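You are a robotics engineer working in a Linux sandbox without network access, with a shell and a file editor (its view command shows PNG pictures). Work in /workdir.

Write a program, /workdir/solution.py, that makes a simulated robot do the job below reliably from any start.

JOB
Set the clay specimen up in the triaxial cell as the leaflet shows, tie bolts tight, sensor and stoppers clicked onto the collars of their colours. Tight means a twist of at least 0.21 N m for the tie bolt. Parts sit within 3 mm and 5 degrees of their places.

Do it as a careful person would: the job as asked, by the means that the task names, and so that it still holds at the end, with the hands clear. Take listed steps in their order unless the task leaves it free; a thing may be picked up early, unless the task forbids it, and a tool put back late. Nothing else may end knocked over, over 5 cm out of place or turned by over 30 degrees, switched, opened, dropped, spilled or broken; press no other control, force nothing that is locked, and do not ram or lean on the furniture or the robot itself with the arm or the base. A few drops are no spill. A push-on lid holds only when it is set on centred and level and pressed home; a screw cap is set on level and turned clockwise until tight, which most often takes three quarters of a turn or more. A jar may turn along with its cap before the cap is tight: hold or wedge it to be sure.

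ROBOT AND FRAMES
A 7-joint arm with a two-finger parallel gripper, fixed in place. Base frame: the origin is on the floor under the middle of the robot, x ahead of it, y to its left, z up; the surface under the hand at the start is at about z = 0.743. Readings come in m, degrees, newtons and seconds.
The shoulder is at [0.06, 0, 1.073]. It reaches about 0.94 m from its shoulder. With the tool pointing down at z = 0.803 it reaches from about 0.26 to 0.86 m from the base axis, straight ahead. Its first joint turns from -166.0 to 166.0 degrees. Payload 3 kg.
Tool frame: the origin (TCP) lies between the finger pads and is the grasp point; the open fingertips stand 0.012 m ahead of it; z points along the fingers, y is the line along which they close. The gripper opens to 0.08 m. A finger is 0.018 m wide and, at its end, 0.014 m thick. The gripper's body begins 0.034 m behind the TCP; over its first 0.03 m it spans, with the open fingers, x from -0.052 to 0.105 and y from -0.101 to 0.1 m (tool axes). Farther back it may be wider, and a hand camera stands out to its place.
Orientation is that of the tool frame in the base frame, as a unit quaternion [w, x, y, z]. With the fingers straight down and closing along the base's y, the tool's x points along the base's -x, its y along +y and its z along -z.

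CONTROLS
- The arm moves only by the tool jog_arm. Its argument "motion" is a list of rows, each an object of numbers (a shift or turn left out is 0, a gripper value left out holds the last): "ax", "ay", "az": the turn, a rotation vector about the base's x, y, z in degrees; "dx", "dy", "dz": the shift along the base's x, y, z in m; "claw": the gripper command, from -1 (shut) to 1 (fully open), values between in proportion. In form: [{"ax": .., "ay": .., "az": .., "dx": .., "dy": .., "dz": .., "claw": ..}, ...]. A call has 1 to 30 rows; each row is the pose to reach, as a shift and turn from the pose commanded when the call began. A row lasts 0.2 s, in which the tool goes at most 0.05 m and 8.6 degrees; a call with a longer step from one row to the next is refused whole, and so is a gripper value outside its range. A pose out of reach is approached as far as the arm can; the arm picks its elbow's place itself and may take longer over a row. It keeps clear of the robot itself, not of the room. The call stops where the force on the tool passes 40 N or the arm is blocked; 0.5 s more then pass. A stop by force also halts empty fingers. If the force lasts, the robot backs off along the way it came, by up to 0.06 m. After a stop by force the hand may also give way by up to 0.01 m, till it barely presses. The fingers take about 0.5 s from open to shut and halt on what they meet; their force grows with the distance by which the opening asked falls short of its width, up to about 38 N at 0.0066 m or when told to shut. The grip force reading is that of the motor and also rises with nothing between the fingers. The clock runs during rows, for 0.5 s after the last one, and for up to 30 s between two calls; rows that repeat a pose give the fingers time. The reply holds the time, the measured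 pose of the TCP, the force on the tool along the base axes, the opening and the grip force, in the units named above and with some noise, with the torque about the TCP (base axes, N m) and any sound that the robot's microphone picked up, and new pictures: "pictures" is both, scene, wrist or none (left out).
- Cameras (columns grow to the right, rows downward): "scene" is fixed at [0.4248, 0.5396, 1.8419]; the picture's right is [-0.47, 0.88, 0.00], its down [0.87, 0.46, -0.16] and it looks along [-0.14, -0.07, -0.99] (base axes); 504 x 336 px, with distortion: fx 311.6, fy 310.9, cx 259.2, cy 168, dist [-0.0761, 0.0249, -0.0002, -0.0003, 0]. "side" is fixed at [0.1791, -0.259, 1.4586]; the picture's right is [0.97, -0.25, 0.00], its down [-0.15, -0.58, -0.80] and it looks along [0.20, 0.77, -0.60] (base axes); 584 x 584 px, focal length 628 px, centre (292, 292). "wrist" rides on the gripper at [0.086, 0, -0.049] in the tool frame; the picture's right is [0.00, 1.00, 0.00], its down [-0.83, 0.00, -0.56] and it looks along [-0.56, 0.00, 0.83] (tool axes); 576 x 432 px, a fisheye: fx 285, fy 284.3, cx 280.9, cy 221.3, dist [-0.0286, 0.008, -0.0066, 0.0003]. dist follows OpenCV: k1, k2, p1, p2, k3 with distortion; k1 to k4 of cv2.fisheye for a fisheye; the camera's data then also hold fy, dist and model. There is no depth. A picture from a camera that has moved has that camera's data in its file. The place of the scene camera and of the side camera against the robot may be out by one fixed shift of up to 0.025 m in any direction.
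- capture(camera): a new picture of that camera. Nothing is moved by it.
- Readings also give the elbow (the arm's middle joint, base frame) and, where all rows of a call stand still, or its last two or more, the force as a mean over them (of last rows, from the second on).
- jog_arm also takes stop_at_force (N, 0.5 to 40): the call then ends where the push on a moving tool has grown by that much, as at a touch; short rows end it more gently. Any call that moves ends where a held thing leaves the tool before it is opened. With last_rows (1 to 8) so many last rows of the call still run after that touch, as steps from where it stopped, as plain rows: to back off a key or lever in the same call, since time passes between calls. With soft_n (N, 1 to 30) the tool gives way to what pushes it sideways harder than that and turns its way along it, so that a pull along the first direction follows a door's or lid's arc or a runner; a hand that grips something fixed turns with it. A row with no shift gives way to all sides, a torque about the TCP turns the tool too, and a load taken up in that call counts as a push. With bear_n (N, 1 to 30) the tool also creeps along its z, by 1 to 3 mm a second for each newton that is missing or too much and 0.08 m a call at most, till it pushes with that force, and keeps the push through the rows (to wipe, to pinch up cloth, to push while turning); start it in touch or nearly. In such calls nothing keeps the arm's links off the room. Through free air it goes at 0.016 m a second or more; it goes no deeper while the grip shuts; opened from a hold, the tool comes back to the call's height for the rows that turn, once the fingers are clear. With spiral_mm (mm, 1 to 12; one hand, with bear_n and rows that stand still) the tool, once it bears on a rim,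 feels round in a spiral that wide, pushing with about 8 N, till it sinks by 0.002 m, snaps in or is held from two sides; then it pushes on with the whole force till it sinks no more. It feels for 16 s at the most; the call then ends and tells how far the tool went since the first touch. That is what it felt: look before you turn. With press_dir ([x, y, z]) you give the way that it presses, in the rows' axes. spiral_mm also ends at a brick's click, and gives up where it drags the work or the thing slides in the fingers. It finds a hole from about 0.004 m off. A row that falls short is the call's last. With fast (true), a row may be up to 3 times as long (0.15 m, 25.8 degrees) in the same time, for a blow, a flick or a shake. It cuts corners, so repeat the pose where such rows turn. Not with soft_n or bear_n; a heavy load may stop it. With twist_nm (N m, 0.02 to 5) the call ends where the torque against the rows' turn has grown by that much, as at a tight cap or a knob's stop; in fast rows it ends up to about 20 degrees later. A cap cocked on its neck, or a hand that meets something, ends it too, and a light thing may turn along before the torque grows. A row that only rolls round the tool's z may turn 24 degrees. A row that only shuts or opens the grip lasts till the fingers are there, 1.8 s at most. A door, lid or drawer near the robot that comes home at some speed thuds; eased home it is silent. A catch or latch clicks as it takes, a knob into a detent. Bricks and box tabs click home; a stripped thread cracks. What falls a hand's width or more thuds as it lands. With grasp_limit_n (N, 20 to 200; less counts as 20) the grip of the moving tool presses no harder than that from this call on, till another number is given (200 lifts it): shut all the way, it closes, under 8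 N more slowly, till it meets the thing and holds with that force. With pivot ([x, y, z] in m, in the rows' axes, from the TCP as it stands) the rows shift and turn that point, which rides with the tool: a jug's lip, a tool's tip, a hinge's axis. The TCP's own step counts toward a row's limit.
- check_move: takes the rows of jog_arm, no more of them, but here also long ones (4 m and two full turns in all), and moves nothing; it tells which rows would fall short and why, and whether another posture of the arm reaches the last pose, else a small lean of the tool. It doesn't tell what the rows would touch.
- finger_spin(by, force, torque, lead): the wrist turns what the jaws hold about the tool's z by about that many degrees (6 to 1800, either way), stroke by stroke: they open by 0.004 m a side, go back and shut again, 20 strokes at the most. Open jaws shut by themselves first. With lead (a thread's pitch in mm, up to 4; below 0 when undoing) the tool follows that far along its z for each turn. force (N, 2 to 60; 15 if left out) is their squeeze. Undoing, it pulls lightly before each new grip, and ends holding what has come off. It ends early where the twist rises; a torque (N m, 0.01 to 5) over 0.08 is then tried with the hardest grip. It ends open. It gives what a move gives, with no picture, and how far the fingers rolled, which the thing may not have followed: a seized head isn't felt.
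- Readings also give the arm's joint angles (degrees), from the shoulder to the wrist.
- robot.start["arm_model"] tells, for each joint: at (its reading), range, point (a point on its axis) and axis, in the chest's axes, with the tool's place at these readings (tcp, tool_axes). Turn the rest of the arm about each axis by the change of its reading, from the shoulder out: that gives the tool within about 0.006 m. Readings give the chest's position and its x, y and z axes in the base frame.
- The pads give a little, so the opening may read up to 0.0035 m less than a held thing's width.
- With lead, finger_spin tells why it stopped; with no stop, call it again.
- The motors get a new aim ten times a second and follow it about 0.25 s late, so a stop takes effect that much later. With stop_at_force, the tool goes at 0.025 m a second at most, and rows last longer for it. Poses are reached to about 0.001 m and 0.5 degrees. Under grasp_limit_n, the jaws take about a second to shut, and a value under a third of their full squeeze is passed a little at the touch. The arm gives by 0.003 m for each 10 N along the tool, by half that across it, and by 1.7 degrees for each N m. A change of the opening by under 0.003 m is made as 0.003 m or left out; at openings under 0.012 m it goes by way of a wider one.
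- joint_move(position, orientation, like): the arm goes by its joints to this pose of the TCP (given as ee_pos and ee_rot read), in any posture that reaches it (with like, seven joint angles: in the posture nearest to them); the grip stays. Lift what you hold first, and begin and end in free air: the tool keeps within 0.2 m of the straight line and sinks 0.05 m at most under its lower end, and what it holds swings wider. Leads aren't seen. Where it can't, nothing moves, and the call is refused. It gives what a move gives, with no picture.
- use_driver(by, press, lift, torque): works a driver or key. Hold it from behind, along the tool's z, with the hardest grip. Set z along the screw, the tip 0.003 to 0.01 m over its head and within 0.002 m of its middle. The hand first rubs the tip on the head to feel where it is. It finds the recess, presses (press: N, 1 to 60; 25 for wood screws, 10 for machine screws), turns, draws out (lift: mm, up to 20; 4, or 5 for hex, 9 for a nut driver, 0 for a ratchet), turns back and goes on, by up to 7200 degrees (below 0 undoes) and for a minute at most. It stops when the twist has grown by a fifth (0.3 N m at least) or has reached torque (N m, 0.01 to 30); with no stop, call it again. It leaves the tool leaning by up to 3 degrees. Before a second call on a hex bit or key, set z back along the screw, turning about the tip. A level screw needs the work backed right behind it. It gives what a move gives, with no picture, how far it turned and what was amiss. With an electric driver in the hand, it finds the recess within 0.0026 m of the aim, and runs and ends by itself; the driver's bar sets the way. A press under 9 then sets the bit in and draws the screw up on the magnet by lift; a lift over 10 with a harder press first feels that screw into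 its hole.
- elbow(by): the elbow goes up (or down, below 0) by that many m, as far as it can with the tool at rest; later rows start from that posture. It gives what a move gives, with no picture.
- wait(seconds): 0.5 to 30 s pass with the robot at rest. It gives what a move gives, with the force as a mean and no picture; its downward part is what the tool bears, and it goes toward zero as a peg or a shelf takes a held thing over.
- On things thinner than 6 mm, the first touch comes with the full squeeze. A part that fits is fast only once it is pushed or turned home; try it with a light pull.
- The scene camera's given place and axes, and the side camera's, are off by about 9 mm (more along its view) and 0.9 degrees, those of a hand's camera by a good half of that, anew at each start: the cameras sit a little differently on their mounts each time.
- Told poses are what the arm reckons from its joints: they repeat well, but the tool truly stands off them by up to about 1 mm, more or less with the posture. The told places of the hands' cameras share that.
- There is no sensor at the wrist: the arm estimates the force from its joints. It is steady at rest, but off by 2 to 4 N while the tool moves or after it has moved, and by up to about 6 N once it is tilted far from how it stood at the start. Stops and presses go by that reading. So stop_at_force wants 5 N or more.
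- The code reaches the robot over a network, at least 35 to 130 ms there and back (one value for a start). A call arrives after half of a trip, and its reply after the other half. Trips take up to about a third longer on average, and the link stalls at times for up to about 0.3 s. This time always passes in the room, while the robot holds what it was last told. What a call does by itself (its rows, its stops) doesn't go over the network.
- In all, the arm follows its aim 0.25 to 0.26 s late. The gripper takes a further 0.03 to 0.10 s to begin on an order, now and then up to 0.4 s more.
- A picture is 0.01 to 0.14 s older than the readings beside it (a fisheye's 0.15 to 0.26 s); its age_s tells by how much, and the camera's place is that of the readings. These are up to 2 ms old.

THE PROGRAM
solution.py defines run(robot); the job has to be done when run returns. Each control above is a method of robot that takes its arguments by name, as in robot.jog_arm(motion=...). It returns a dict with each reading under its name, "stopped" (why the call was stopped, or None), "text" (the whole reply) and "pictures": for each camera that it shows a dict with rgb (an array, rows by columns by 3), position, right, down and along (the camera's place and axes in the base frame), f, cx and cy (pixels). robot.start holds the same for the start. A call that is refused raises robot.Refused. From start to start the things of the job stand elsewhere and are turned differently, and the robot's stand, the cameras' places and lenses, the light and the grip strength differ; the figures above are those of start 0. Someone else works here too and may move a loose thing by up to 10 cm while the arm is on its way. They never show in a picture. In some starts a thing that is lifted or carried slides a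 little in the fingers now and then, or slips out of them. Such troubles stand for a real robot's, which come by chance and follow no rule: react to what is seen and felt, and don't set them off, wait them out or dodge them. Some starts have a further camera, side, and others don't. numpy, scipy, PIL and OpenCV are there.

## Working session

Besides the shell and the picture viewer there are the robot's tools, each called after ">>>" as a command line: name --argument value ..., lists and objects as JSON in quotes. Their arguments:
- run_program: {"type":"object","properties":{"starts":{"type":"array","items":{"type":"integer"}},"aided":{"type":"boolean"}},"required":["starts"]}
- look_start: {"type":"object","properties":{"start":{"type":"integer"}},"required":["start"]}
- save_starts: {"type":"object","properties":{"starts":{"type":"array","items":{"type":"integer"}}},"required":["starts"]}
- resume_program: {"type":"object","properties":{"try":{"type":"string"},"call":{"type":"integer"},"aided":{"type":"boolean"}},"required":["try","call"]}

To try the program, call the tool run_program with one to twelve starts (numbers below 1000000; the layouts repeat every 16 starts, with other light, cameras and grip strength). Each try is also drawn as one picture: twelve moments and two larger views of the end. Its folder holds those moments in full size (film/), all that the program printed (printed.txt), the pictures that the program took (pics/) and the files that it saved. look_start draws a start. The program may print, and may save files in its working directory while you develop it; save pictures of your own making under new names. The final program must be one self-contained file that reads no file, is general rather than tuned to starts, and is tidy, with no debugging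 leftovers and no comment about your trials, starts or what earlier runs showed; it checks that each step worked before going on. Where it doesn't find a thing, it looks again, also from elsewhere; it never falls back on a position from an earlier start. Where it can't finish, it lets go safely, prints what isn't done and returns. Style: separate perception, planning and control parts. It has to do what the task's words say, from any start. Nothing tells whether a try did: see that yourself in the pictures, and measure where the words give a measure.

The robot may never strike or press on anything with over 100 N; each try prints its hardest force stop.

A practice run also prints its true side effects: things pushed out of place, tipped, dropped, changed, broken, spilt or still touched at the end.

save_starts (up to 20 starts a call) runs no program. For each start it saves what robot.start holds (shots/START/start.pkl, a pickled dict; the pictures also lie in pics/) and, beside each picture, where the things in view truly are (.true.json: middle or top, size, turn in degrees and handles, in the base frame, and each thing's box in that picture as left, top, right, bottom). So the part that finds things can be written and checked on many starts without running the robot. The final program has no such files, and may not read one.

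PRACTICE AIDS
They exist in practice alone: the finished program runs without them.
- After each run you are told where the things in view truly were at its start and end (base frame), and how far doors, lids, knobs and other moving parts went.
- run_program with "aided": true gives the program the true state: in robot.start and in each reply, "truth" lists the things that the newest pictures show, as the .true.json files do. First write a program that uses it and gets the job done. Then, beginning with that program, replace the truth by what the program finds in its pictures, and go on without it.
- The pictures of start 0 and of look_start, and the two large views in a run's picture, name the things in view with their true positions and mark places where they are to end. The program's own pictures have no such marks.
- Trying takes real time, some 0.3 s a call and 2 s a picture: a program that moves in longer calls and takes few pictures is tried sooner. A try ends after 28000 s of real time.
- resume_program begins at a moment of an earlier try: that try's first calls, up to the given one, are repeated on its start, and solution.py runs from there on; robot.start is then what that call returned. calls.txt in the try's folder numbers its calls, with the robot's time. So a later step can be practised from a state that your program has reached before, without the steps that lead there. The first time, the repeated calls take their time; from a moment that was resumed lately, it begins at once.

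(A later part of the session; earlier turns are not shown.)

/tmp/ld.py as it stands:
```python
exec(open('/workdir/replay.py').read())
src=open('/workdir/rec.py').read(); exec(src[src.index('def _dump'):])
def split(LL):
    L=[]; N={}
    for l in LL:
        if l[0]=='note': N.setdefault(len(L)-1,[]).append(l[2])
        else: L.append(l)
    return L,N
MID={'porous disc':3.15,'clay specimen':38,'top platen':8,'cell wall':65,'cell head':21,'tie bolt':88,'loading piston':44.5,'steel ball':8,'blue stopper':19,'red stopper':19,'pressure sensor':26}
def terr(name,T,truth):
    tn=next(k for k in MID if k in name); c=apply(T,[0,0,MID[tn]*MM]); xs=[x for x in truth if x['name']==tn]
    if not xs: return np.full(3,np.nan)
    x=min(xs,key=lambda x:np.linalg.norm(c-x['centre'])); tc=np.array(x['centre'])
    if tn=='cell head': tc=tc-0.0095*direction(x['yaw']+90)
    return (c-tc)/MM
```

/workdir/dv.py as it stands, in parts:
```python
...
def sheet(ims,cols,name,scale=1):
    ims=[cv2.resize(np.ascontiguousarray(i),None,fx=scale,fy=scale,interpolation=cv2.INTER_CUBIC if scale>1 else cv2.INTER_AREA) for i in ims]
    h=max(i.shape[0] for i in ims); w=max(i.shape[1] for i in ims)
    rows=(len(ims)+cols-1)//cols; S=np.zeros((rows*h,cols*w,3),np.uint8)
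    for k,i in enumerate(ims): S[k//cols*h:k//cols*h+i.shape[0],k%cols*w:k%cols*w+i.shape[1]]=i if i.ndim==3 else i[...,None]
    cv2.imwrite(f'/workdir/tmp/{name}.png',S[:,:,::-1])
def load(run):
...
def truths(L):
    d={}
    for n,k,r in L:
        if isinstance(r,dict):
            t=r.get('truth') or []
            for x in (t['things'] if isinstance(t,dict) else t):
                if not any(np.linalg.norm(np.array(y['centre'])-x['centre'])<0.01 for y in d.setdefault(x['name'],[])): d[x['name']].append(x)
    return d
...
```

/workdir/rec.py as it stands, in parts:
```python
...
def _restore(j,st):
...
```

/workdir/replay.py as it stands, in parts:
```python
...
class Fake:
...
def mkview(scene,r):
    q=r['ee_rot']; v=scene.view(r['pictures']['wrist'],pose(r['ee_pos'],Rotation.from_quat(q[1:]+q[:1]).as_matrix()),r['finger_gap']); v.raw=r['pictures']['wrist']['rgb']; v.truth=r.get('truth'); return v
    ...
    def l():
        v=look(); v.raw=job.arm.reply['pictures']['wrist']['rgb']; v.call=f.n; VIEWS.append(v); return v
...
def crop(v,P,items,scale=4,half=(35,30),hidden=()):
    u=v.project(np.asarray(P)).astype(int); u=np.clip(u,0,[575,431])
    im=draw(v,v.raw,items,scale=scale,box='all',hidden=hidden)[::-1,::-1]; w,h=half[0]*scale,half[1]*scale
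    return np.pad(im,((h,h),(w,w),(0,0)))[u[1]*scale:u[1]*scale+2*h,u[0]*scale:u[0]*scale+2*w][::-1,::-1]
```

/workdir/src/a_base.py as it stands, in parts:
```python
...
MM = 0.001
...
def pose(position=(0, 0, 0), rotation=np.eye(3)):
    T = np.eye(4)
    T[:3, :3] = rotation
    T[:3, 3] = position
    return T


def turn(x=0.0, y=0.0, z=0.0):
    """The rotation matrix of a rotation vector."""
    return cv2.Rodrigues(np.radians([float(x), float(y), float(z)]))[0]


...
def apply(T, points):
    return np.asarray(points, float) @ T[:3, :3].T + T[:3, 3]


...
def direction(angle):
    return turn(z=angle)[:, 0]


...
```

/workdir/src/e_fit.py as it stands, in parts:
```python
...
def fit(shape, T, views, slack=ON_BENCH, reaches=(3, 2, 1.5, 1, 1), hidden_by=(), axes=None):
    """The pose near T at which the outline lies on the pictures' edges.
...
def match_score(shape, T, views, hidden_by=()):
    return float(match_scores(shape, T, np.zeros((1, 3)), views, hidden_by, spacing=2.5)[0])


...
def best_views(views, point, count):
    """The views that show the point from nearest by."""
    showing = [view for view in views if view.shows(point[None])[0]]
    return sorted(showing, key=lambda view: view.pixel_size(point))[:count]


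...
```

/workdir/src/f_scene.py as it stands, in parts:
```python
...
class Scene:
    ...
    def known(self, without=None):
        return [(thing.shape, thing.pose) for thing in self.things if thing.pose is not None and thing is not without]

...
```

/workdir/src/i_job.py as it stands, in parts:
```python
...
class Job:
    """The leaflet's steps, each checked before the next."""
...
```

>>> run_program --starts '[3,7,8,11,13,23,6,9]' --aided true

```text
start 3: the program ran to its end; ended at 85 s after 31 calls; force stops 0; side effects: none; picture: runs/016_start3/film.png
truly, at the start (base frame, m): porous disc middle [0.565, 0.464, 0.771], turned 40.0 degrees; clay specimen middle [0.274, 0.433, 0.783], turned 114.0 degrees; porous disc middle [0.613, 0.407, 0.771], turned 40.0 degrees; top platen middle [0.203, 0.649, 0.753], turned -148.0 degrees; cell wall middle [0.265, 0.731, 0.81], turned -135.0 degrees; cell head middle [0.114, 0.84, 0.766], turned -143.0 degrees; loading piston middle [0.428, 0.413, 0.79], turned 75.0 degrees; steel ball middle [0.658, 0.353, 0.778], turned 40.0 degrees; tie bolt middle [0.631, 0.487, 0.844], turned 40.0 degrees; tie bolt middle [0.67, 0.441, 0.844], turned 40.0 degrees; tie bolt middle [0.708, 0.395, 0.844], turned 40.0 degrees; blue stopper middle [0.455, 0.342, 0.756], turned 55.0 degrees; pressure sensor middle [0.362, 0.311, 0.756], turned 167.0 degrees; red stopper middle [0.481, 0.204, 0.756], turned 83.0 degrees
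truly, at the end (base frame, m): porous disc middle [0.565, 0.464, 0.771], turned 40.0 degrees; clay specimen middle [0.274, 0.433, 0.783], turned 114.0 degrees; porous disc middle [0.613, 0.407, 0.771], turned 40.0 degrees; top platen middle [0.203, 0.649, 0.753], turned -148.0 degrees; cell wall middle [0.265, 0.731, 0.81], turned -135.0 degrees; cell head middle [0.114, 0.84, 0.766], turned -143.0 degrees; loading piston middle [0.428, 0.413, 0.79], turned 75.0 degrees; steel ball middle [0.658, 0.353, 0.778], turned 40.0 degrees; tie bolt middle [0.631, 0.487, 0.844], turned 40.0 degrees; tie bolt middle [0.67, 0.441, 0.844], turned 40.0 degrees; tie bolt middle [0.708, 0.395, 0.844], turned 40.0 degrees; blue stopper middle [0.455, 0.342, 0.756], turned 55.0 degrees; pressure sensor middle [0.362, 0.311, 0.756], turned 167.0 degrees; red stopper middle [0.481, 0.204, 0.756], turned 83.0 degrees; cell base middle [0.362, 0.569, 0.768], turned -47.0 degrees; leaflet middle [0.472, 0.781, 0.878], turned -48.0 degrees
The cell is set up.
real 187 cpu 48

start 7: the program ran to its end; ended at 85 s after 31 calls; force stops 0; side effects: none; picture: runs/016_start7/film.png
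truly, at the start (base frame, m): porous disc middle [0.567, 0.302, 0.759], turned 37.0 degrees; clay specimen middle [0.208, 0.571, 0.772], turned 5.0 degrees; porous disc middle [0.613, 0.243, 0.759], turned 37.0 degrees; top platen middle [0.437, 0.287, 0.742], turned 47.0 degrees; cell wall middle [0.395, 0.682, 0.799], turned 123.0 degrees; cell head middle [0.237, 0.749, 0.755], turned 39.0 degrees; loading piston middle [0.806, 0.312, 0.778], turned 73.0 degrees; steel ball middle [0.655, 0.187, 0.766], turned 37.0 degrees; tie bolt middle [0.634, 0.322, 0.832], turned 37.0 degrees; tie bolt middle [0.671, 0.274, 0.832], turned 38.0 degrees; tie bolt middle [0.707, 0.227, 0.832], turned 37.0 degrees; blue stopper middle [0.294, 0.372, 0.745], turned 13.0 degrees; pressure sensor middle [0.474, 0.112, 0.745], turned -175.0 degrees; red stopper middle [0.444, 0.181, 0.745], turned -34.0 degrees; cell base middle [0.428, 0.483, 0.757], turned -57.0 degrees
truly, at the end (base frame, m): porous disc middle [0.567, 0.302, 0.759], turned 37.0 degrees; clay specimen middle [0.208, 0.571, 0.772], turned 5.0 degrees; porous disc middle [0.613, 0.243, 0.759], turned 37.0 degrees; top platen middle [0.437, 0.287, 0.742], turned 47.0 degrees; cell wall middle [0.395, 0.682, 0.799], turned 123.0 degrees; cell head middle [0.237, 0.749, 0.755], turned 39.0 degrees; loading piston middle [0.806, 0.312, 0.778], turned 73.0 degrees; steel ball middle [0.655, 0.187, 0.766], turned 37.0 degrees; tie bolt middle [0.634, 0.322, 0.832], turned 37.0 degrees; tie bolt middle [0.671, 0.274, 0.832], turned 38.0 degrees; tie bolt middle [0.707, 0.227, 0.832], turned 37.0 degrees; blue stopper middle [0.294, 0.372, 0.745], turned 13.0 degrees; pressure sensor middle [0.474, 0.112, 0.745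], turned -175.0 degrees; red stopper middle [0.444, 0.181, 0.745], turned -34.0 degrees; cell base middle [0.428, 0.483, 0.757], turned -57.0 degrees
The cell is set up.
real 200 cpu 55

start 8: the program ran to its end; ended at 84 s after 31 calls; force stops 0; side effects: none; picture: runs/016_start8/film.png
truly, at the start (base frame, m): porous disc middle [0.58, 0.484, 0.762], turned 43.0 degrees; clay specimen middle [0.155, 0.564, 0.775], turned -145.0 degrees; porous disc middle [0.631, 0.428, 0.762], turned 43.0 degrees; top platen middle [0.109, 0.62, 0.745], turned 157.0 degrees; cell wall middle [0.233, 0.684, 0.802], turned -78.0 degrees; cell head middle [0.105, 0.83, 0.758], turned 17.0 degrees; loading piston middle [0.26, 0.467, 0.781], turned 43.0 degrees; steel ball middle [0.678, 0.377, 0.769], turned 43.0 degrees; tie bolt middle [0.645, 0.509, 0.835], turned 43.0 degrees; tie bolt middle [0.686, 0.465, 0.835], turned 43.0 degrees; tie bolt middle [0.726, 0.421, 0.835], turned 43.0 degrees; blue stopper middle [0.478, 0.238, 0.748], turned -6.0 degrees; pressure sensor middle [0.392, 0.294, 0.748], turned -169.0 degrees; red stopper middle [0.377, 0.418, 0.748], turned 95.0 degrees
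truly, at the end (base frame, m): porous disc middle [0.58, 0.484, 0.762], turned 43.0 degrees; clay specimen middle [0.155, 0.564, 0.775], turned -145.0 degrees; porous disc middle [0.631, 0.428, 0.762], turned 43.0 degrees; top platen middle [0.109, 0.62, 0.745], turned 157.0 degrees; cell wall middle [0.233, 0.684, 0.802], turned -78.0 degrees; cell head middle [0.105, 0.83, 0.758], turned 17.0 degrees; loading piston middle [0.26, 0.467, 0.781], turned 43.0 degrees; steel ball middle [0.678, 0.377, 0.769], turned 43.0 degrees; tie bolt middle [0.645, 0.509, 0.835], turned 43.0 degrees; tie bolt middle [0.686, 0.465, 0.835], turned 43.0 degrees; tie bolt middle [0.726, 0.421, 0.835], turned 43.0 degrees; blue stopper middle [0.478, 0.238, 0.748], turned -6.0 degrees; pressure sensor middle [0.392, 0.294, 0.748], turned -169.0 degrees; red stopper middle [0.377, 0.418, 0.748], turned 95.0 degrees; cell base middle [0.356, 0.571, 0.76], turned -50.0 degrees
The cell is set up.
real 184 cpu 49

start 11: the program ran to its end; ended at 87 s after 32 calls; force stops 0; side effects: none; picture: runs/016_start11/film.png
truly, at the start (base frame, m): porous disc middle [0.591, 0.361, 0.755], turned 28.0 degrees; clay specimen middle [0.242, 0.497, 0.768], turned 13.0 degrees; porous disc middle [0.626, 0.295, 0.755], turned 28.0 degrees; top platen middle [0.264, 0.623, 0.738], turned -159.0 degrees; cell wall middle [0.381, 0.687, 0.795], turned 26.0 degrees; cell head middle [0.22, 0.798, 0.751], turned -81.0 degrees; loading piston middle [0.455, 0.358, 0.775], turned -88.0 degrees; steel ball middle [0.659, 0.234, 0.762], turned 28.0 degrees; tie bolt middle [0.66, 0.37, 0.828], turned 28.0 degrees; tie bolt middle [0.688, 0.317, 0.828], turned 28.0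 degrees; tie bolt middle [0.716, 0.265, 0.828], turned 28.0 degrees; blue stopper middle [0.401, 0.34, 0.741], turned 24.0 degrees; pressure sensor middle [0.535, 0.203, 0.741], turned 113.0 degrees; red stopper middle [0.533, 0.105, 0.741], turned 29.0 degrees
truly, at the end (base frame, m): porous disc middle [0.591, 0.361, 0.755], turned 28.0 degrees; clay specimen middle [0.242, 0.497, 0.768], turned 13.0 degrees; porous disc middle [0.626, 0.295, 0.755], turned 28.0 degrees; top platen middle [0.264, 0.623, 0.738], turned -159.0 degrees; cell wall middle [0.381, 0.687, 0.795], turned 26.0 degrees; cell head middle [0.22, 0.798, 0.751], turned -81.0 degrees; loading piston middle [0.455, 0.358, 0.775], turned -88.0 degrees; steel ball middle [0.659, 0.234, 0.762], turned 28.0 degrees; tie bolt middle [0.66, 0.37, 0.828], turned 28.0 degrees; tie bolt middle [0.688, 0.317, 0.828], turned 28.0 degrees; tie bolt middle [0.716, 0.265, 0.828], turned 28.0 degrees; blue stopper middle [0.401, 0.34, 0.741], turned 24.0 degrees; pressure sensor middle [0.535, 0.203, 0.741], turned 113.0 degrees; red stopper middle [0.533, 0.105, 0.741], turned 29.0 degrees; cell base middle [0.433, 0.504, 0.753], turned -60.0 degrees
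The cell is set up.
real 196 cpu 49

start 13: the program ran to its end; ended at 86 s after 31 calls; force stops 0; side effects: none; picture: runs/016_start13/film.png
truly, at the start (base frame, m): porous disc middle [0.721, 0.114, 0.772], turned -11.0 degrees; clay specimen middle [0.403, 0.477, 0.784], turned -63.0 degrees; porous disc middle [0.707, 0.04, 0.772], turned -11.0 degrees; top platen middle [0.402, 0.568, 0.754], turned -79.0 degrees; cell wall middle [0.54, 0.507, 0.811], turned 36.0 degrees; cell head middle [0.52, 0.697, 0.767], turned -13.0 degrees; loading piston middle [0.691, 0.502, 0.791], turned -130.0 degrees; steel ball middle [0.695, -0.029, 0.779], turned -11.0 degrees; tie bolt middle [0.781, 0.078, 0.845], turned -11.0 degrees; tie bolt middle [0.77, 0.018, 0.845], turned -11.0 degrees; tie bolt middle [0.759, -0.04, 0.845], turned -11.0 degrees; blue stopper middle [0.577, 0.201, 0.757], turned -140.0 degrees; pressure sensor middle [0.533, 0.018, 0.757], turned -92.0 degrees; red stopper middle [0.571, -0.114, 0.757], turned 111.0 degrees; cell base middle [0.599, 0.315, 0.769], turned -86.0 degrees
truly, at the end (base frame, m): porous disc middle [0.721, 0.114, 0.772], turned -11.0 degrees; clay specimen middle [0.403, 0.477, 0.784], turned -63.0 degrees; porous disc middle [0.707, 0.04, 0.772], turned -11.0 degrees; top platen middle [0.402, 0.568, 0.754], turned -79.0 degrees; cell wall middle [0.54, 0.507, 0.811], turned 36.0 degrees; cell head middle [0.52, 0.697, 0.767], turned -13.0 degrees; loading piston middle [0.691, 0.502, 0.791], turned -130.0 degrees; steel ball middle [0.695, -0.029, 0.779], turned -11.0 degrees; tie bolt middle [0.781, 0.078, 0.845], turned -11.0 degrees; tie bolt middle [0.77, 0.018, 0.845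], turned -11.0 degrees; tie bolt middle [0.759, -0.04, 0.845], turned -11.0 degrees; blue stopper middle [0.577, 0.201, 0.757], turned -140.0 degrees; pressure sensor middle [0.533, 0.018, 0.757], turned -92.0 degrees; red stopper middle [0.571, -0.114, 0.757], turned 111.0 degrees; cell base middle [0.599, 0.315, 0.769], turned -86.0 degrees
The cell is set up.
real 201 cpu 52

start 23: the program ran to its end; ended at 88 s after 32 calls; force stops 0; side effects: none; picture: runs/016_start23/film.png
truly, at the start (base frame, m): porous disc middle [0.567, 0.302, 0.759], turned 37.0 degrees; clay specimen middle [0.208, 0.571, 0.772], turned 5.0 degrees; porous disc middle [0.613, 0.243, 0.759], turned 37.0 degrees; top platen middle [0.437, 0.287, 0.742], turned 47.0 degrees; cell wall middle [0.395, 0.682, 0.799], turned 123.0 degrees; cell head middle [0.237, 0.749, 0.755], turned 39.0 degrees; loading piston middle [0.806, 0.312, 0.778], turned 73.0 degrees; steel ball middle [0.655, 0.187, 0.766], turned 37.0 degrees; tie bolt middle [0.634, 0.322, 0.832], turned 37.0 degrees; tie bolt middle [0.671, 0.274, 0.832], turned 38.0 degrees; tie bolt middle [0.707, 0.227, 0.832], turned 37.0 degrees; blue stopper middle [0.294, 0.372, 0.745], turned 13.0 degrees; pressure sensor middle [0.474, 0.112, 0.745], turned -175.0 degrees; red stopper middle [0.444, 0.181, 0.745], turned -34.0 degrees; cell base middle [0.428, 0.483, 0.757], turned -57.0 degrees
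truly, at the end (base frame, m): porous disc middle [0.567, 0.302, 0.759], turned 37.0 degrees; clay specimen middle [0.208, 0.571, 0.772], turned 5.0 degrees; porous disc middle [0.613, 0.243, 0.759], turned 37.0 degrees; top platen middle [0.437, 0.287, 0.742], turned 47.0 degrees; cell wall middle [0.395, 0.682, 0.799], turned 123.0 degrees; cell head middle [0.237, 0.749, 0.755], turned 39.0 degrees; loading piston middle [0.806, 0.312, 0.778], turned 73.0 degrees; steel ball middle [0.655, 0.187, 0.766], turned 37.0 degrees; tie bolt middle [0.634, 0.322, 0.832], turned 37.0 degrees; tie bolt middle [0.671, 0.274, 0.832], turned 38.0 degrees; tie bolt middle [0.707, 0.227, 0.832], turned 37.0 degrees; blue stopper middle [0.294, 0.372, 0.745], turned 13.0 degrees; pressure sensor middle [0.474, 0.112, 0.745], turned -175.0 degrees; red stopper middle [0.444, 0.181, 0.745], turned -34.0 degrees; cell base middle [0.428, 0.483, 0.757], turned -57.0 degrees
The cell is set up.
real 207 cpu 53

start 6: the program crashed; ended at 13 s after 7 calls; force stops 0; side effects: none; picture: runs/016_start6/film.png
truly, at the start (base frame, m): porous disc middle [0.506, -0.443, 0.774], turned -33.0 degrees; clay specimen middle [0.412, -0.317, 0.787], turned 30.0 degrees; porous disc middle [0.465, -0.506, 0.774], turned -33.0 degrees; top platen middle [0.743, 0.106, 0.757], turned -164.0 degrees; cell wall middle [0.925, 0.02, 0.814], turned 49.0 degrees; cell head middle [0.72, -0.064, 0.77], turned -92.0 degrees; loading piston middle [0.38, -0.382, 0.793], turned -47.0 degrees; steel ball middle [0.426, -0.565, 0.781], turned -33.0 degrees; tie bolt middle [0.546, -0.5, 0.847], turned -33.0 degrees; tie bolt middle [0.513, -0.55, 0.847], turned -33.0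 degrees; tie bolt middle [0.481, -0.6, 0.847], turned -33.0 degrees; blue stopper middle [0.576, -0.351, 0.76], turned -49.0 degrees; pressure sensor middle [0.438, -0.196, 0.76], turned 24.0 degrees; red stopper middle [0.49, -0.132, 0.76], turned 19.0 degrees
truly, at the end (base frame, m): porous disc middle [0.506, -0.443, 0.774], turned -33.0 degrees; clay specimen middle [0.412, -0.317, 0.787], turned 30.0 degrees; porous disc middle [0.465, -0.506, 0.774], turned -33.0 degrees; top platen middle [0.743, 0.106, 0.757], turned -164.0 degrees; cell wall middle [0.925, 0.02, 0.814], turned 49.0 degrees; cell head middle [0.72, -0.064, 0.77], turned -92.0 degrees; loading piston middle [0.38, -0.382, 0.793], turned -47.0 degrees; steel ball middle [0.426, -0.565, 0.781], turned -33.0 degrees; tie bolt middle [0.546, -0.5, 0.847], turned -33.0 degrees; tie bolt middle [0.513, -0.55, 0.847], turned -33.0 degrees; tie bolt middle [0.481, -0.6, 0.847], turned -33.0 degrees; blue stopper middle [0.576, -0.351, 0.76], turned -49.0 degrees; pressure sensor middle [0.438, -0.196, 0.76], turned 24.0 degrees; red stopper middle [0.49, -0.132, 0.76], turned 19.0 degrees
Setback while trying to find the parts: there is no clear way for the hand.
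Setback while trying to find the parts: there is no clear way for the hand.
Setback while trying to find the parts: there is no clear way for the hand.
Setback while trying to find the parts: there is no clear way for the hand.
Setback while trying to find the parts: there is no clear way for the hand.
Setback while trying to find the parts: there is no clear way for the hand.
Setback while trying to find the parts: there is no clear way for the hand.
Gave up: 7 tries to find the parts failed.
real 18 cpu 7
Traceback (most recent call last):
  File "solution.py", line 1889, in run
    try: _run(_R[0])
         ~~~~^^^^^^^
  File "solution.py", line 1849, in run
    stage()
    ~~~~~^^
  File "solution.py", line 1842, in clear_away
    self.look_at_base(self.scene.base.pose[:3, 3], [0], 0.45)
                      ~~~~~~~~~~~~~~~~~~~~^^^^^^^
TypeError: 'NoneType' object is not subscriptable

start 9: the program ran to its end; ended at 85 s after 31 calls; force stops 0; side effects: none; picture: runs/016_start9/film.png
truly, at the start (base frame, m): porous disc middle [0.625, 0.519, 0.775], turned 20.0 degrees; clay specimen middle [0.322, 0.778, 0.788], turned -51.0 degrees; porous disc middle [0.651, 0.449, 0.775], turned 20.0 degrees; top platen middle [0.106, 0.636, 0.758], turned 151.0 degrees; cell wall middle [0.246, 0.691, 0.815], turned 43.0 degrees; cell head middle [0.152, 0.834, 0.771], turned -13.0 degrees; loading piston middle [0.545, 0.592, 0.794], turned 21.0 degrees; steel ball middle [0.676, 0.383, 0.782], turned 20.0 degrees; tie bolt middle [0.695, 0.518, 0.848], turned 20.0 degrees; tie bolt middle [0.716, 0.462, 0.848], turned 20.0 degrees; tie bolt middle [0.737, 0.406, 0.848], turned 20.0 degrees; blue stopper middle [0.443, 0.34, 0.761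], turned -146.0 degrees; pressure sensor middle [0.614, 0.277, 0.761], turned -97.0 degrees; red stopper middle [0.214, 0.513, 0.761], turned 66.0 degrees
truly, at the end (base frame, m): porous disc middle [0.625, 0.519, 0.775], turned 20.0 degrees; clay specimen middle [0.322, 0.778, 0.788], turned -51.0 degrees; porous disc middle [0.651, 0.449, 0.775], turned 20.0 degrees; top platen middle [0.106, 0.636, 0.758], turned 151.0 degrees; cell wall middle [0.246, 0.691, 0.815], turned 43.0 degrees; cell head middle [0.152, 0.834, 0.771], turned -13.0 degrees; loading piston middle [0.545, 0.592, 0.794], turned 21.0 degrees; steel ball middle [0.676, 0.383, 0.782], turned 20.0 degrees; tie bolt middle [0.695, 0.518, 0.848], turned 20.0 degrees; tie bolt middle [0.716, 0.462, 0.848], turned 20.0 degrees; tie bolt middle [0.737, 0.406, 0.848], turned 20.0 degrees; blue stopper middle [0.443, 0.34, 0.761], turned -146.0 degrees; pressure sensor middle [0.614, 0.277, 0.761], turned -97.0 degrees; red stopper middle [0.214, 0.513, 0.761], turned 66.0 degrees; cell base middle [0.386, 0.602, 0.773], turned -45.0 degrees
The cell is set up.
real 197 cpu 49
```

```bash
cd /workdir && python3 rep.py 16 search cal | awk '/==/{printf "\n%s: ",substr($2,10)} /search|cal/{$1=$2=$3=$4="";gsub(/tilt [^ ]*/,"");gsub(/ +/," ");gsub(/cell |err |clay |top |loading |pressure |stopper |parts /,"");printf "%s;",$0}'; echo; python3 - <<'E'
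import pickle,numpy as np
for s in range(16):
    st=pickle.load(open(f'shots/{s}/start.pkl','rb')); print(s,st['elbow'],np.round(st['joint angles']).tolist(),np.round(st['ee_pos'],2))
E
```

```text
runs/016_start3:  base [-0.8 -0.1 0.2] yaw 0.5 0.779; leaflet [ -73.4 -63.8 -110.3] 0.772; holder 0.746; head [-0.8 -0.2 0.2] yaw 0.1 0.715 0.186; specimen [-0.4 -0.2 0.2] 0.803 0.296; platen [-1.3 -0.5 0.2] 0.855 0.0984; piston [-1. -0.7 -0.3] 0.607 0.25; blue [-0.5 -0.4 0.1] 0.551 0.368; sensor [-1. -0.2 0.1] 0.676 0.587; red [-0.4 -0.7 0.1] 0.455 0; wall [-0.5 -0.6 0.2] 0.372 0.299; base [-0.4 -0. 0.5] yaw 0.4 0.822;
runs/016_start6: 
runs/016_start7:  base [ 0.7 0.6 -0.2] yaw -0.4 0.793; leaflet [ -81.3 -52.2 -110.7] 0.783; holder 0.776; head [ 0.5 0.5 -0.2] yaw -0.0 0.788 0.258; specimen [-0.1 0.6 -0.2] 0.888 0.211; platen [-0.7 0.3 -0.2] 0.856 0.368; piston [-0. -0. 0.3] 0.618 0.249; blue [ 0.2 -0.1 -0.3] 0.596 0.446; sensor [-0.5 0.1 -0.3] 0.637 0.547; red [-0.9 -0. -0.3] 0.576 0; wall [ 0. 0.2 -0.2] 0.414 0.236; base [1.1 0.3 0.5] yaw -0.3 0.84;
runs/016_start8:  base [-0.5 1.3 -0.5] yaw -0.4 0.81; leaflet [ -75.3 -60. -110. ] 0.795; holder 0.729; head [-1.1 0.6 -0.5] yaw 0.3 0.768 0.354; specimen [-0.7 1.3 -0.5] 0.838 0.263; platen [-1. 0.8 -0.5] 0.847 0.335; piston [-0.7 1.4 -0. ] 0.642 0.237; blue [-0.4 1.7 -0.6] 0.536 0.395; sensor [-0.3 1.1 -0.6] 0.661 0.531; red [-0.9 1.7 -0.6] 0.515 0; wall [-1.4 0.9 -0.5] 0.439 0.296; base [0.2 1.1 0.2] yaw -0.5 0.836;
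runs/016_start9:  base [ 1.4 0.3 -0.3] yaw -0.5 0.79; leaflet [ -65.6 -69.4 -109.8] 0.777; holder 0.746; head [ 1.3 0.2 -0.3] yaw 0.3 0.729 0.179; specimen [ 0.6 -0.2 -0.3] 0.797 0.206; platen [ 0.9 -0.3 -0.3] 0.821 0.284; piston [ 0.6 -1. 0.2] 0.639 0.263; blue [ 0.7 -0.6 -0.4] 0.587 0.462; sensor [ 0.9 -0.5 -0.4] 0.663 0.567; red [ 1.1 -0.1 -0.4] 0.582 0; wall [ 0.7 -0.1 -0.3] 0.425 0.289; base [ 1.5 0.4 -0. ] yaw -0.5 0.83;
runs/016_start11:  base [-0.1 1.8 -1.1] yaw 0.6 0.796; leaflet [ -82. -49.8 -111.6] 0.845; holder 0.695; head [-1.5 2.4 -1.1] yaw -0.3 0.779 0.43; specimen [-0.9 1.8 -1.1] 0.855 0.316; platen [ 0. 1.8 -1.1] 0.844 0.274; piston [ 0.4 1.5 -1.6] 0.594 0.366; blue [-0.4 1. -1.2] 0.595 0.376; sensor [ 0.6 1.4 -1.2] 0.558 0.411; red [ 1.4 0.6 -1.2] 0.57 0; wall [ 379.5 -970.5 -1.1] 0.309 0.296; base [0.6 0.8 0.2] yaw 0.4 0.835;
runs/016_start13:  base [-0.1 -0. 0.1] yaw -0.3 0.818; leaflet [ -97.5 -7.3 -110.4] 0.858; holder 0.769; head [-0.8 -0.2 0.1] yaw -0.4 0.767 0.201; specimen [-0.5 0.6 0.1] 0.875 0.198; platen [-1.1 -0.2 0.1] 0.857 0.315; piston [-0.7 0.6 -0.4] 0.353 0.293; blue [-49.2 537.6 -0. ] 0.589 0.504; sensor [-0.2 0.4 -0. ] 0.628 0.584; red [-0.3 0.5 -0. ] 0.512 0; wall [-1.1 -0.5 0.1] 0.463 0.26; base [ 0.2 -0.1 0.5] yaw -0.3 0.864;
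runs/016_start23:  base [ 1.6 -0. -0.6] yaw -0.4 0.799; leaflet [ -80.5 -52.8 -111.1] 0.734; holder 0.771; head [ 1.5 -0.6 -0.6] yaw -0.0 0.785 0.434; specimen [ 1. -0.2 -0.6] 0.898 0.318; platen [ 0.2 0.1 -0.6] 0.862 0.392; piston [ 1. -0.9 -0.1] 0.587 0.281; blue [ 1. -0.4 -0.7] 0.624 0.433; sensor [ 0.2 0.1 -0.7] 0.642 0.548; red [-0.1 -0.4 -0.7] 0.554 0; wall [ 0.8 -0.6 -0.6] 0.466 0.3; base [ 1.5 -0.5 -0.4] yaw -0.3 0.854;
0 [0.062, 0.014, 1.3991] [78.0, -12.0, 0.0, 126.0, 0.0, 66.0, 78.0] [0.16 0.48 1.11]
1 [-0.0458, 0.021, 1.3809] [-24.0, -33.0, -17.0, 151.0, -11.0, 61.0, -34.0] [ 0.33 -0.25  1.06]
2 [-0.0569, -0.0409, 1.3749] [20.0, -37.0, 2.0, 146.0, 1.0, 71.0, 21.0] [0.39 0.13 1.12]
3 [-0.0522, -0.0341, 1.3781] [17.0, -36.0, 0.0, 151.0, 0.0, 64.0, 17.0] [0.4  0.11 1.08]
4 [-0.054, -0.0301, 1.377] [15.0, -36.0, 0.0, 151.0, 0.0, 65.0, 15.0] [0.4  0.09 1.08]
5 [0.0911, 0.0479, 1.395] [57.0, -4.0, 0.0, 122.0, 0.0, 63.0, 57.0] [0.35 0.44 1.09]
6 [0.005, 0.0999, 1.3791] [-62.0, -35.0, -1.0, 143.0, -1.0, 72.0, -63.0] [ 0.22 -0.33  1.13]
7 [0.044, -0.0179, 1.3991] [49.0, -19.0, 0.0, 136.0, 0.0, 63.0, 49.0] [0.35 0.34 1.09]
8 [-0.0571, -0.026, 1.377] [13.0, -36.0, 0.0, 151.0, 0.0, 65.0, 13.0] [0.4  0.08 1.09]
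9 [-0.0199, -0.0371, 1.388] [55.0, -26.0, 33.0, 129.0, 14.0, 73.0, 81.0] [0.03 0.44 1.15]
10 [-0.0151, -0.0051, 1.391] [5.0, -28.0, 1.0, 141.0, 0.0, 67.0, 6.0] [0.46 0.04 1.11]
11 [-0.056, -0.036, 1.3761] [18.0, -36.0, 1.0, 148.0, 1.0, 68.0, 19.0] [0.39 0.12 1.11]
12 [0.0551, -0.0111, 1.399] [69.0, -17.0, 0.0, 134.0, 0.0, 62.0, 69.0] [0.22 0.43 1.09]
13 [0.0511, -0.008, 1.3988] [49.0, -17.0, 1.0, 128.0, 0.0, 68.0, 50.0] [0.36 0.35 1.13]
14 [0.071, 0.0139, 1.3991] [53.0, -12.0, 0.0, 121.0, 0.0, 70.0, 53.0] [0.36 0.4  1.14]
15 [0.007, -0.01, 1.395] [13.0, -24.0, 2.0, 147.0, 1.0, 57.0, 15.0] [0.45 0.11 1.05]
```

```bash
cd /workdir && cat >> /tmp/ld.py <<'E'
def session(d,step=-1):
    """job restored at a 'step' note, calls, notes"""
    LL=load(d if '/' in d else 'runs/'+d); L,N=split(LL); j=Job(Fake(LL,0)) if L[0][2].get('pictures') else None
    if j is None:
        LL[0][2]['pictures']=L[1][2]['pictures']; j=Job(Fake(LL,0))
    st=[(c,n) for c,ns in N.items() for n in ns if n[0]=='step']
    c,n=st[step] if step<0 else [x for x in st if x[0]<=step][-1]
    P=_restore(j,n[3][0]); return j,j.scene,P,L,N
def wrist_calls(L): return [c for c,l in enumerate(L) if c and isinstance(l[2],dict) and 'wrist' in (l[2].get('pictures') or {})]
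def truepose(x):
    tn=x['name']; R=turn(z=x['yaw'])
    if 45<x['tilt']<135: R=turn(z=x['yaw']+180)@turn(y=90)
    c=np.array(x['centre'])
    if tn=='cell head': c=c-0.0095*direction(x['yaw']+90)
    return pose(c,R)@pose([0,0,-MID[tn]*MM])
E
cat > /tmp/t4.py <<'E'
exec(open('/tmp/ld.py').read())
ims=[]
for d,name,half,sc in (('016_start11','cell wall',(75,65),2),('016_start13','blue stopper',(30,26),5),('016_start13','loading piston',(37,32),4)):
    j,S,P,L,N=session(d); V=[mkview(S,L[c][2]) for c in wrist_calls(L)[:8]]; p=P[name]
    Tt=truepose(truths(L)[name][0]); others=S.known(p)
    for T in (p.pose,Tt):
        near=best_views(V,apply(T,p.shape.middle),6)
        print(d,name,[round(match_score(p.shape,T,[v],others),2) for v in near],match_score(p.shape,fit(p.shape,T,near,hidden_by=others),near,others))
        for v in (near[:3] if 'pist' not in name or T is Tt else near[3:6]): ims.append(crop(v,apply(T,p.shape.middle),[(p.shape,T)],sc,half,others))
        while len(ims)%3: ims.append(np.zeros((5,5,3),np.uint8))
sheet(ims,6,'a')
E
python3 /tmp/t4.py
```

```text
016_start11 cell wall [0.33] 0.31828063020654335
016_start11 cell wall [0.2, 0.3, 0.27, 0.28, 0.34, 0.24] 0.2921744910000375
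016_start13 blue stopper [0.51, 0.67, 0.0, 0.0, 0.0, 0.0] 0.40396470753862473
016_start13 blue stopper [0.44, 0.49, 0.56, 0.55, 0.45, 0.46] 0.5040478501558703
016_start13 loading piston [0.35, 0.3, 0.33, 0.31, 0.39, 0.57] 0.35430146271069
016_start13 loading piston [0.34, 0.3, 0.3, 0.36, 0.39, 0.6] 0.3568727128823372
```

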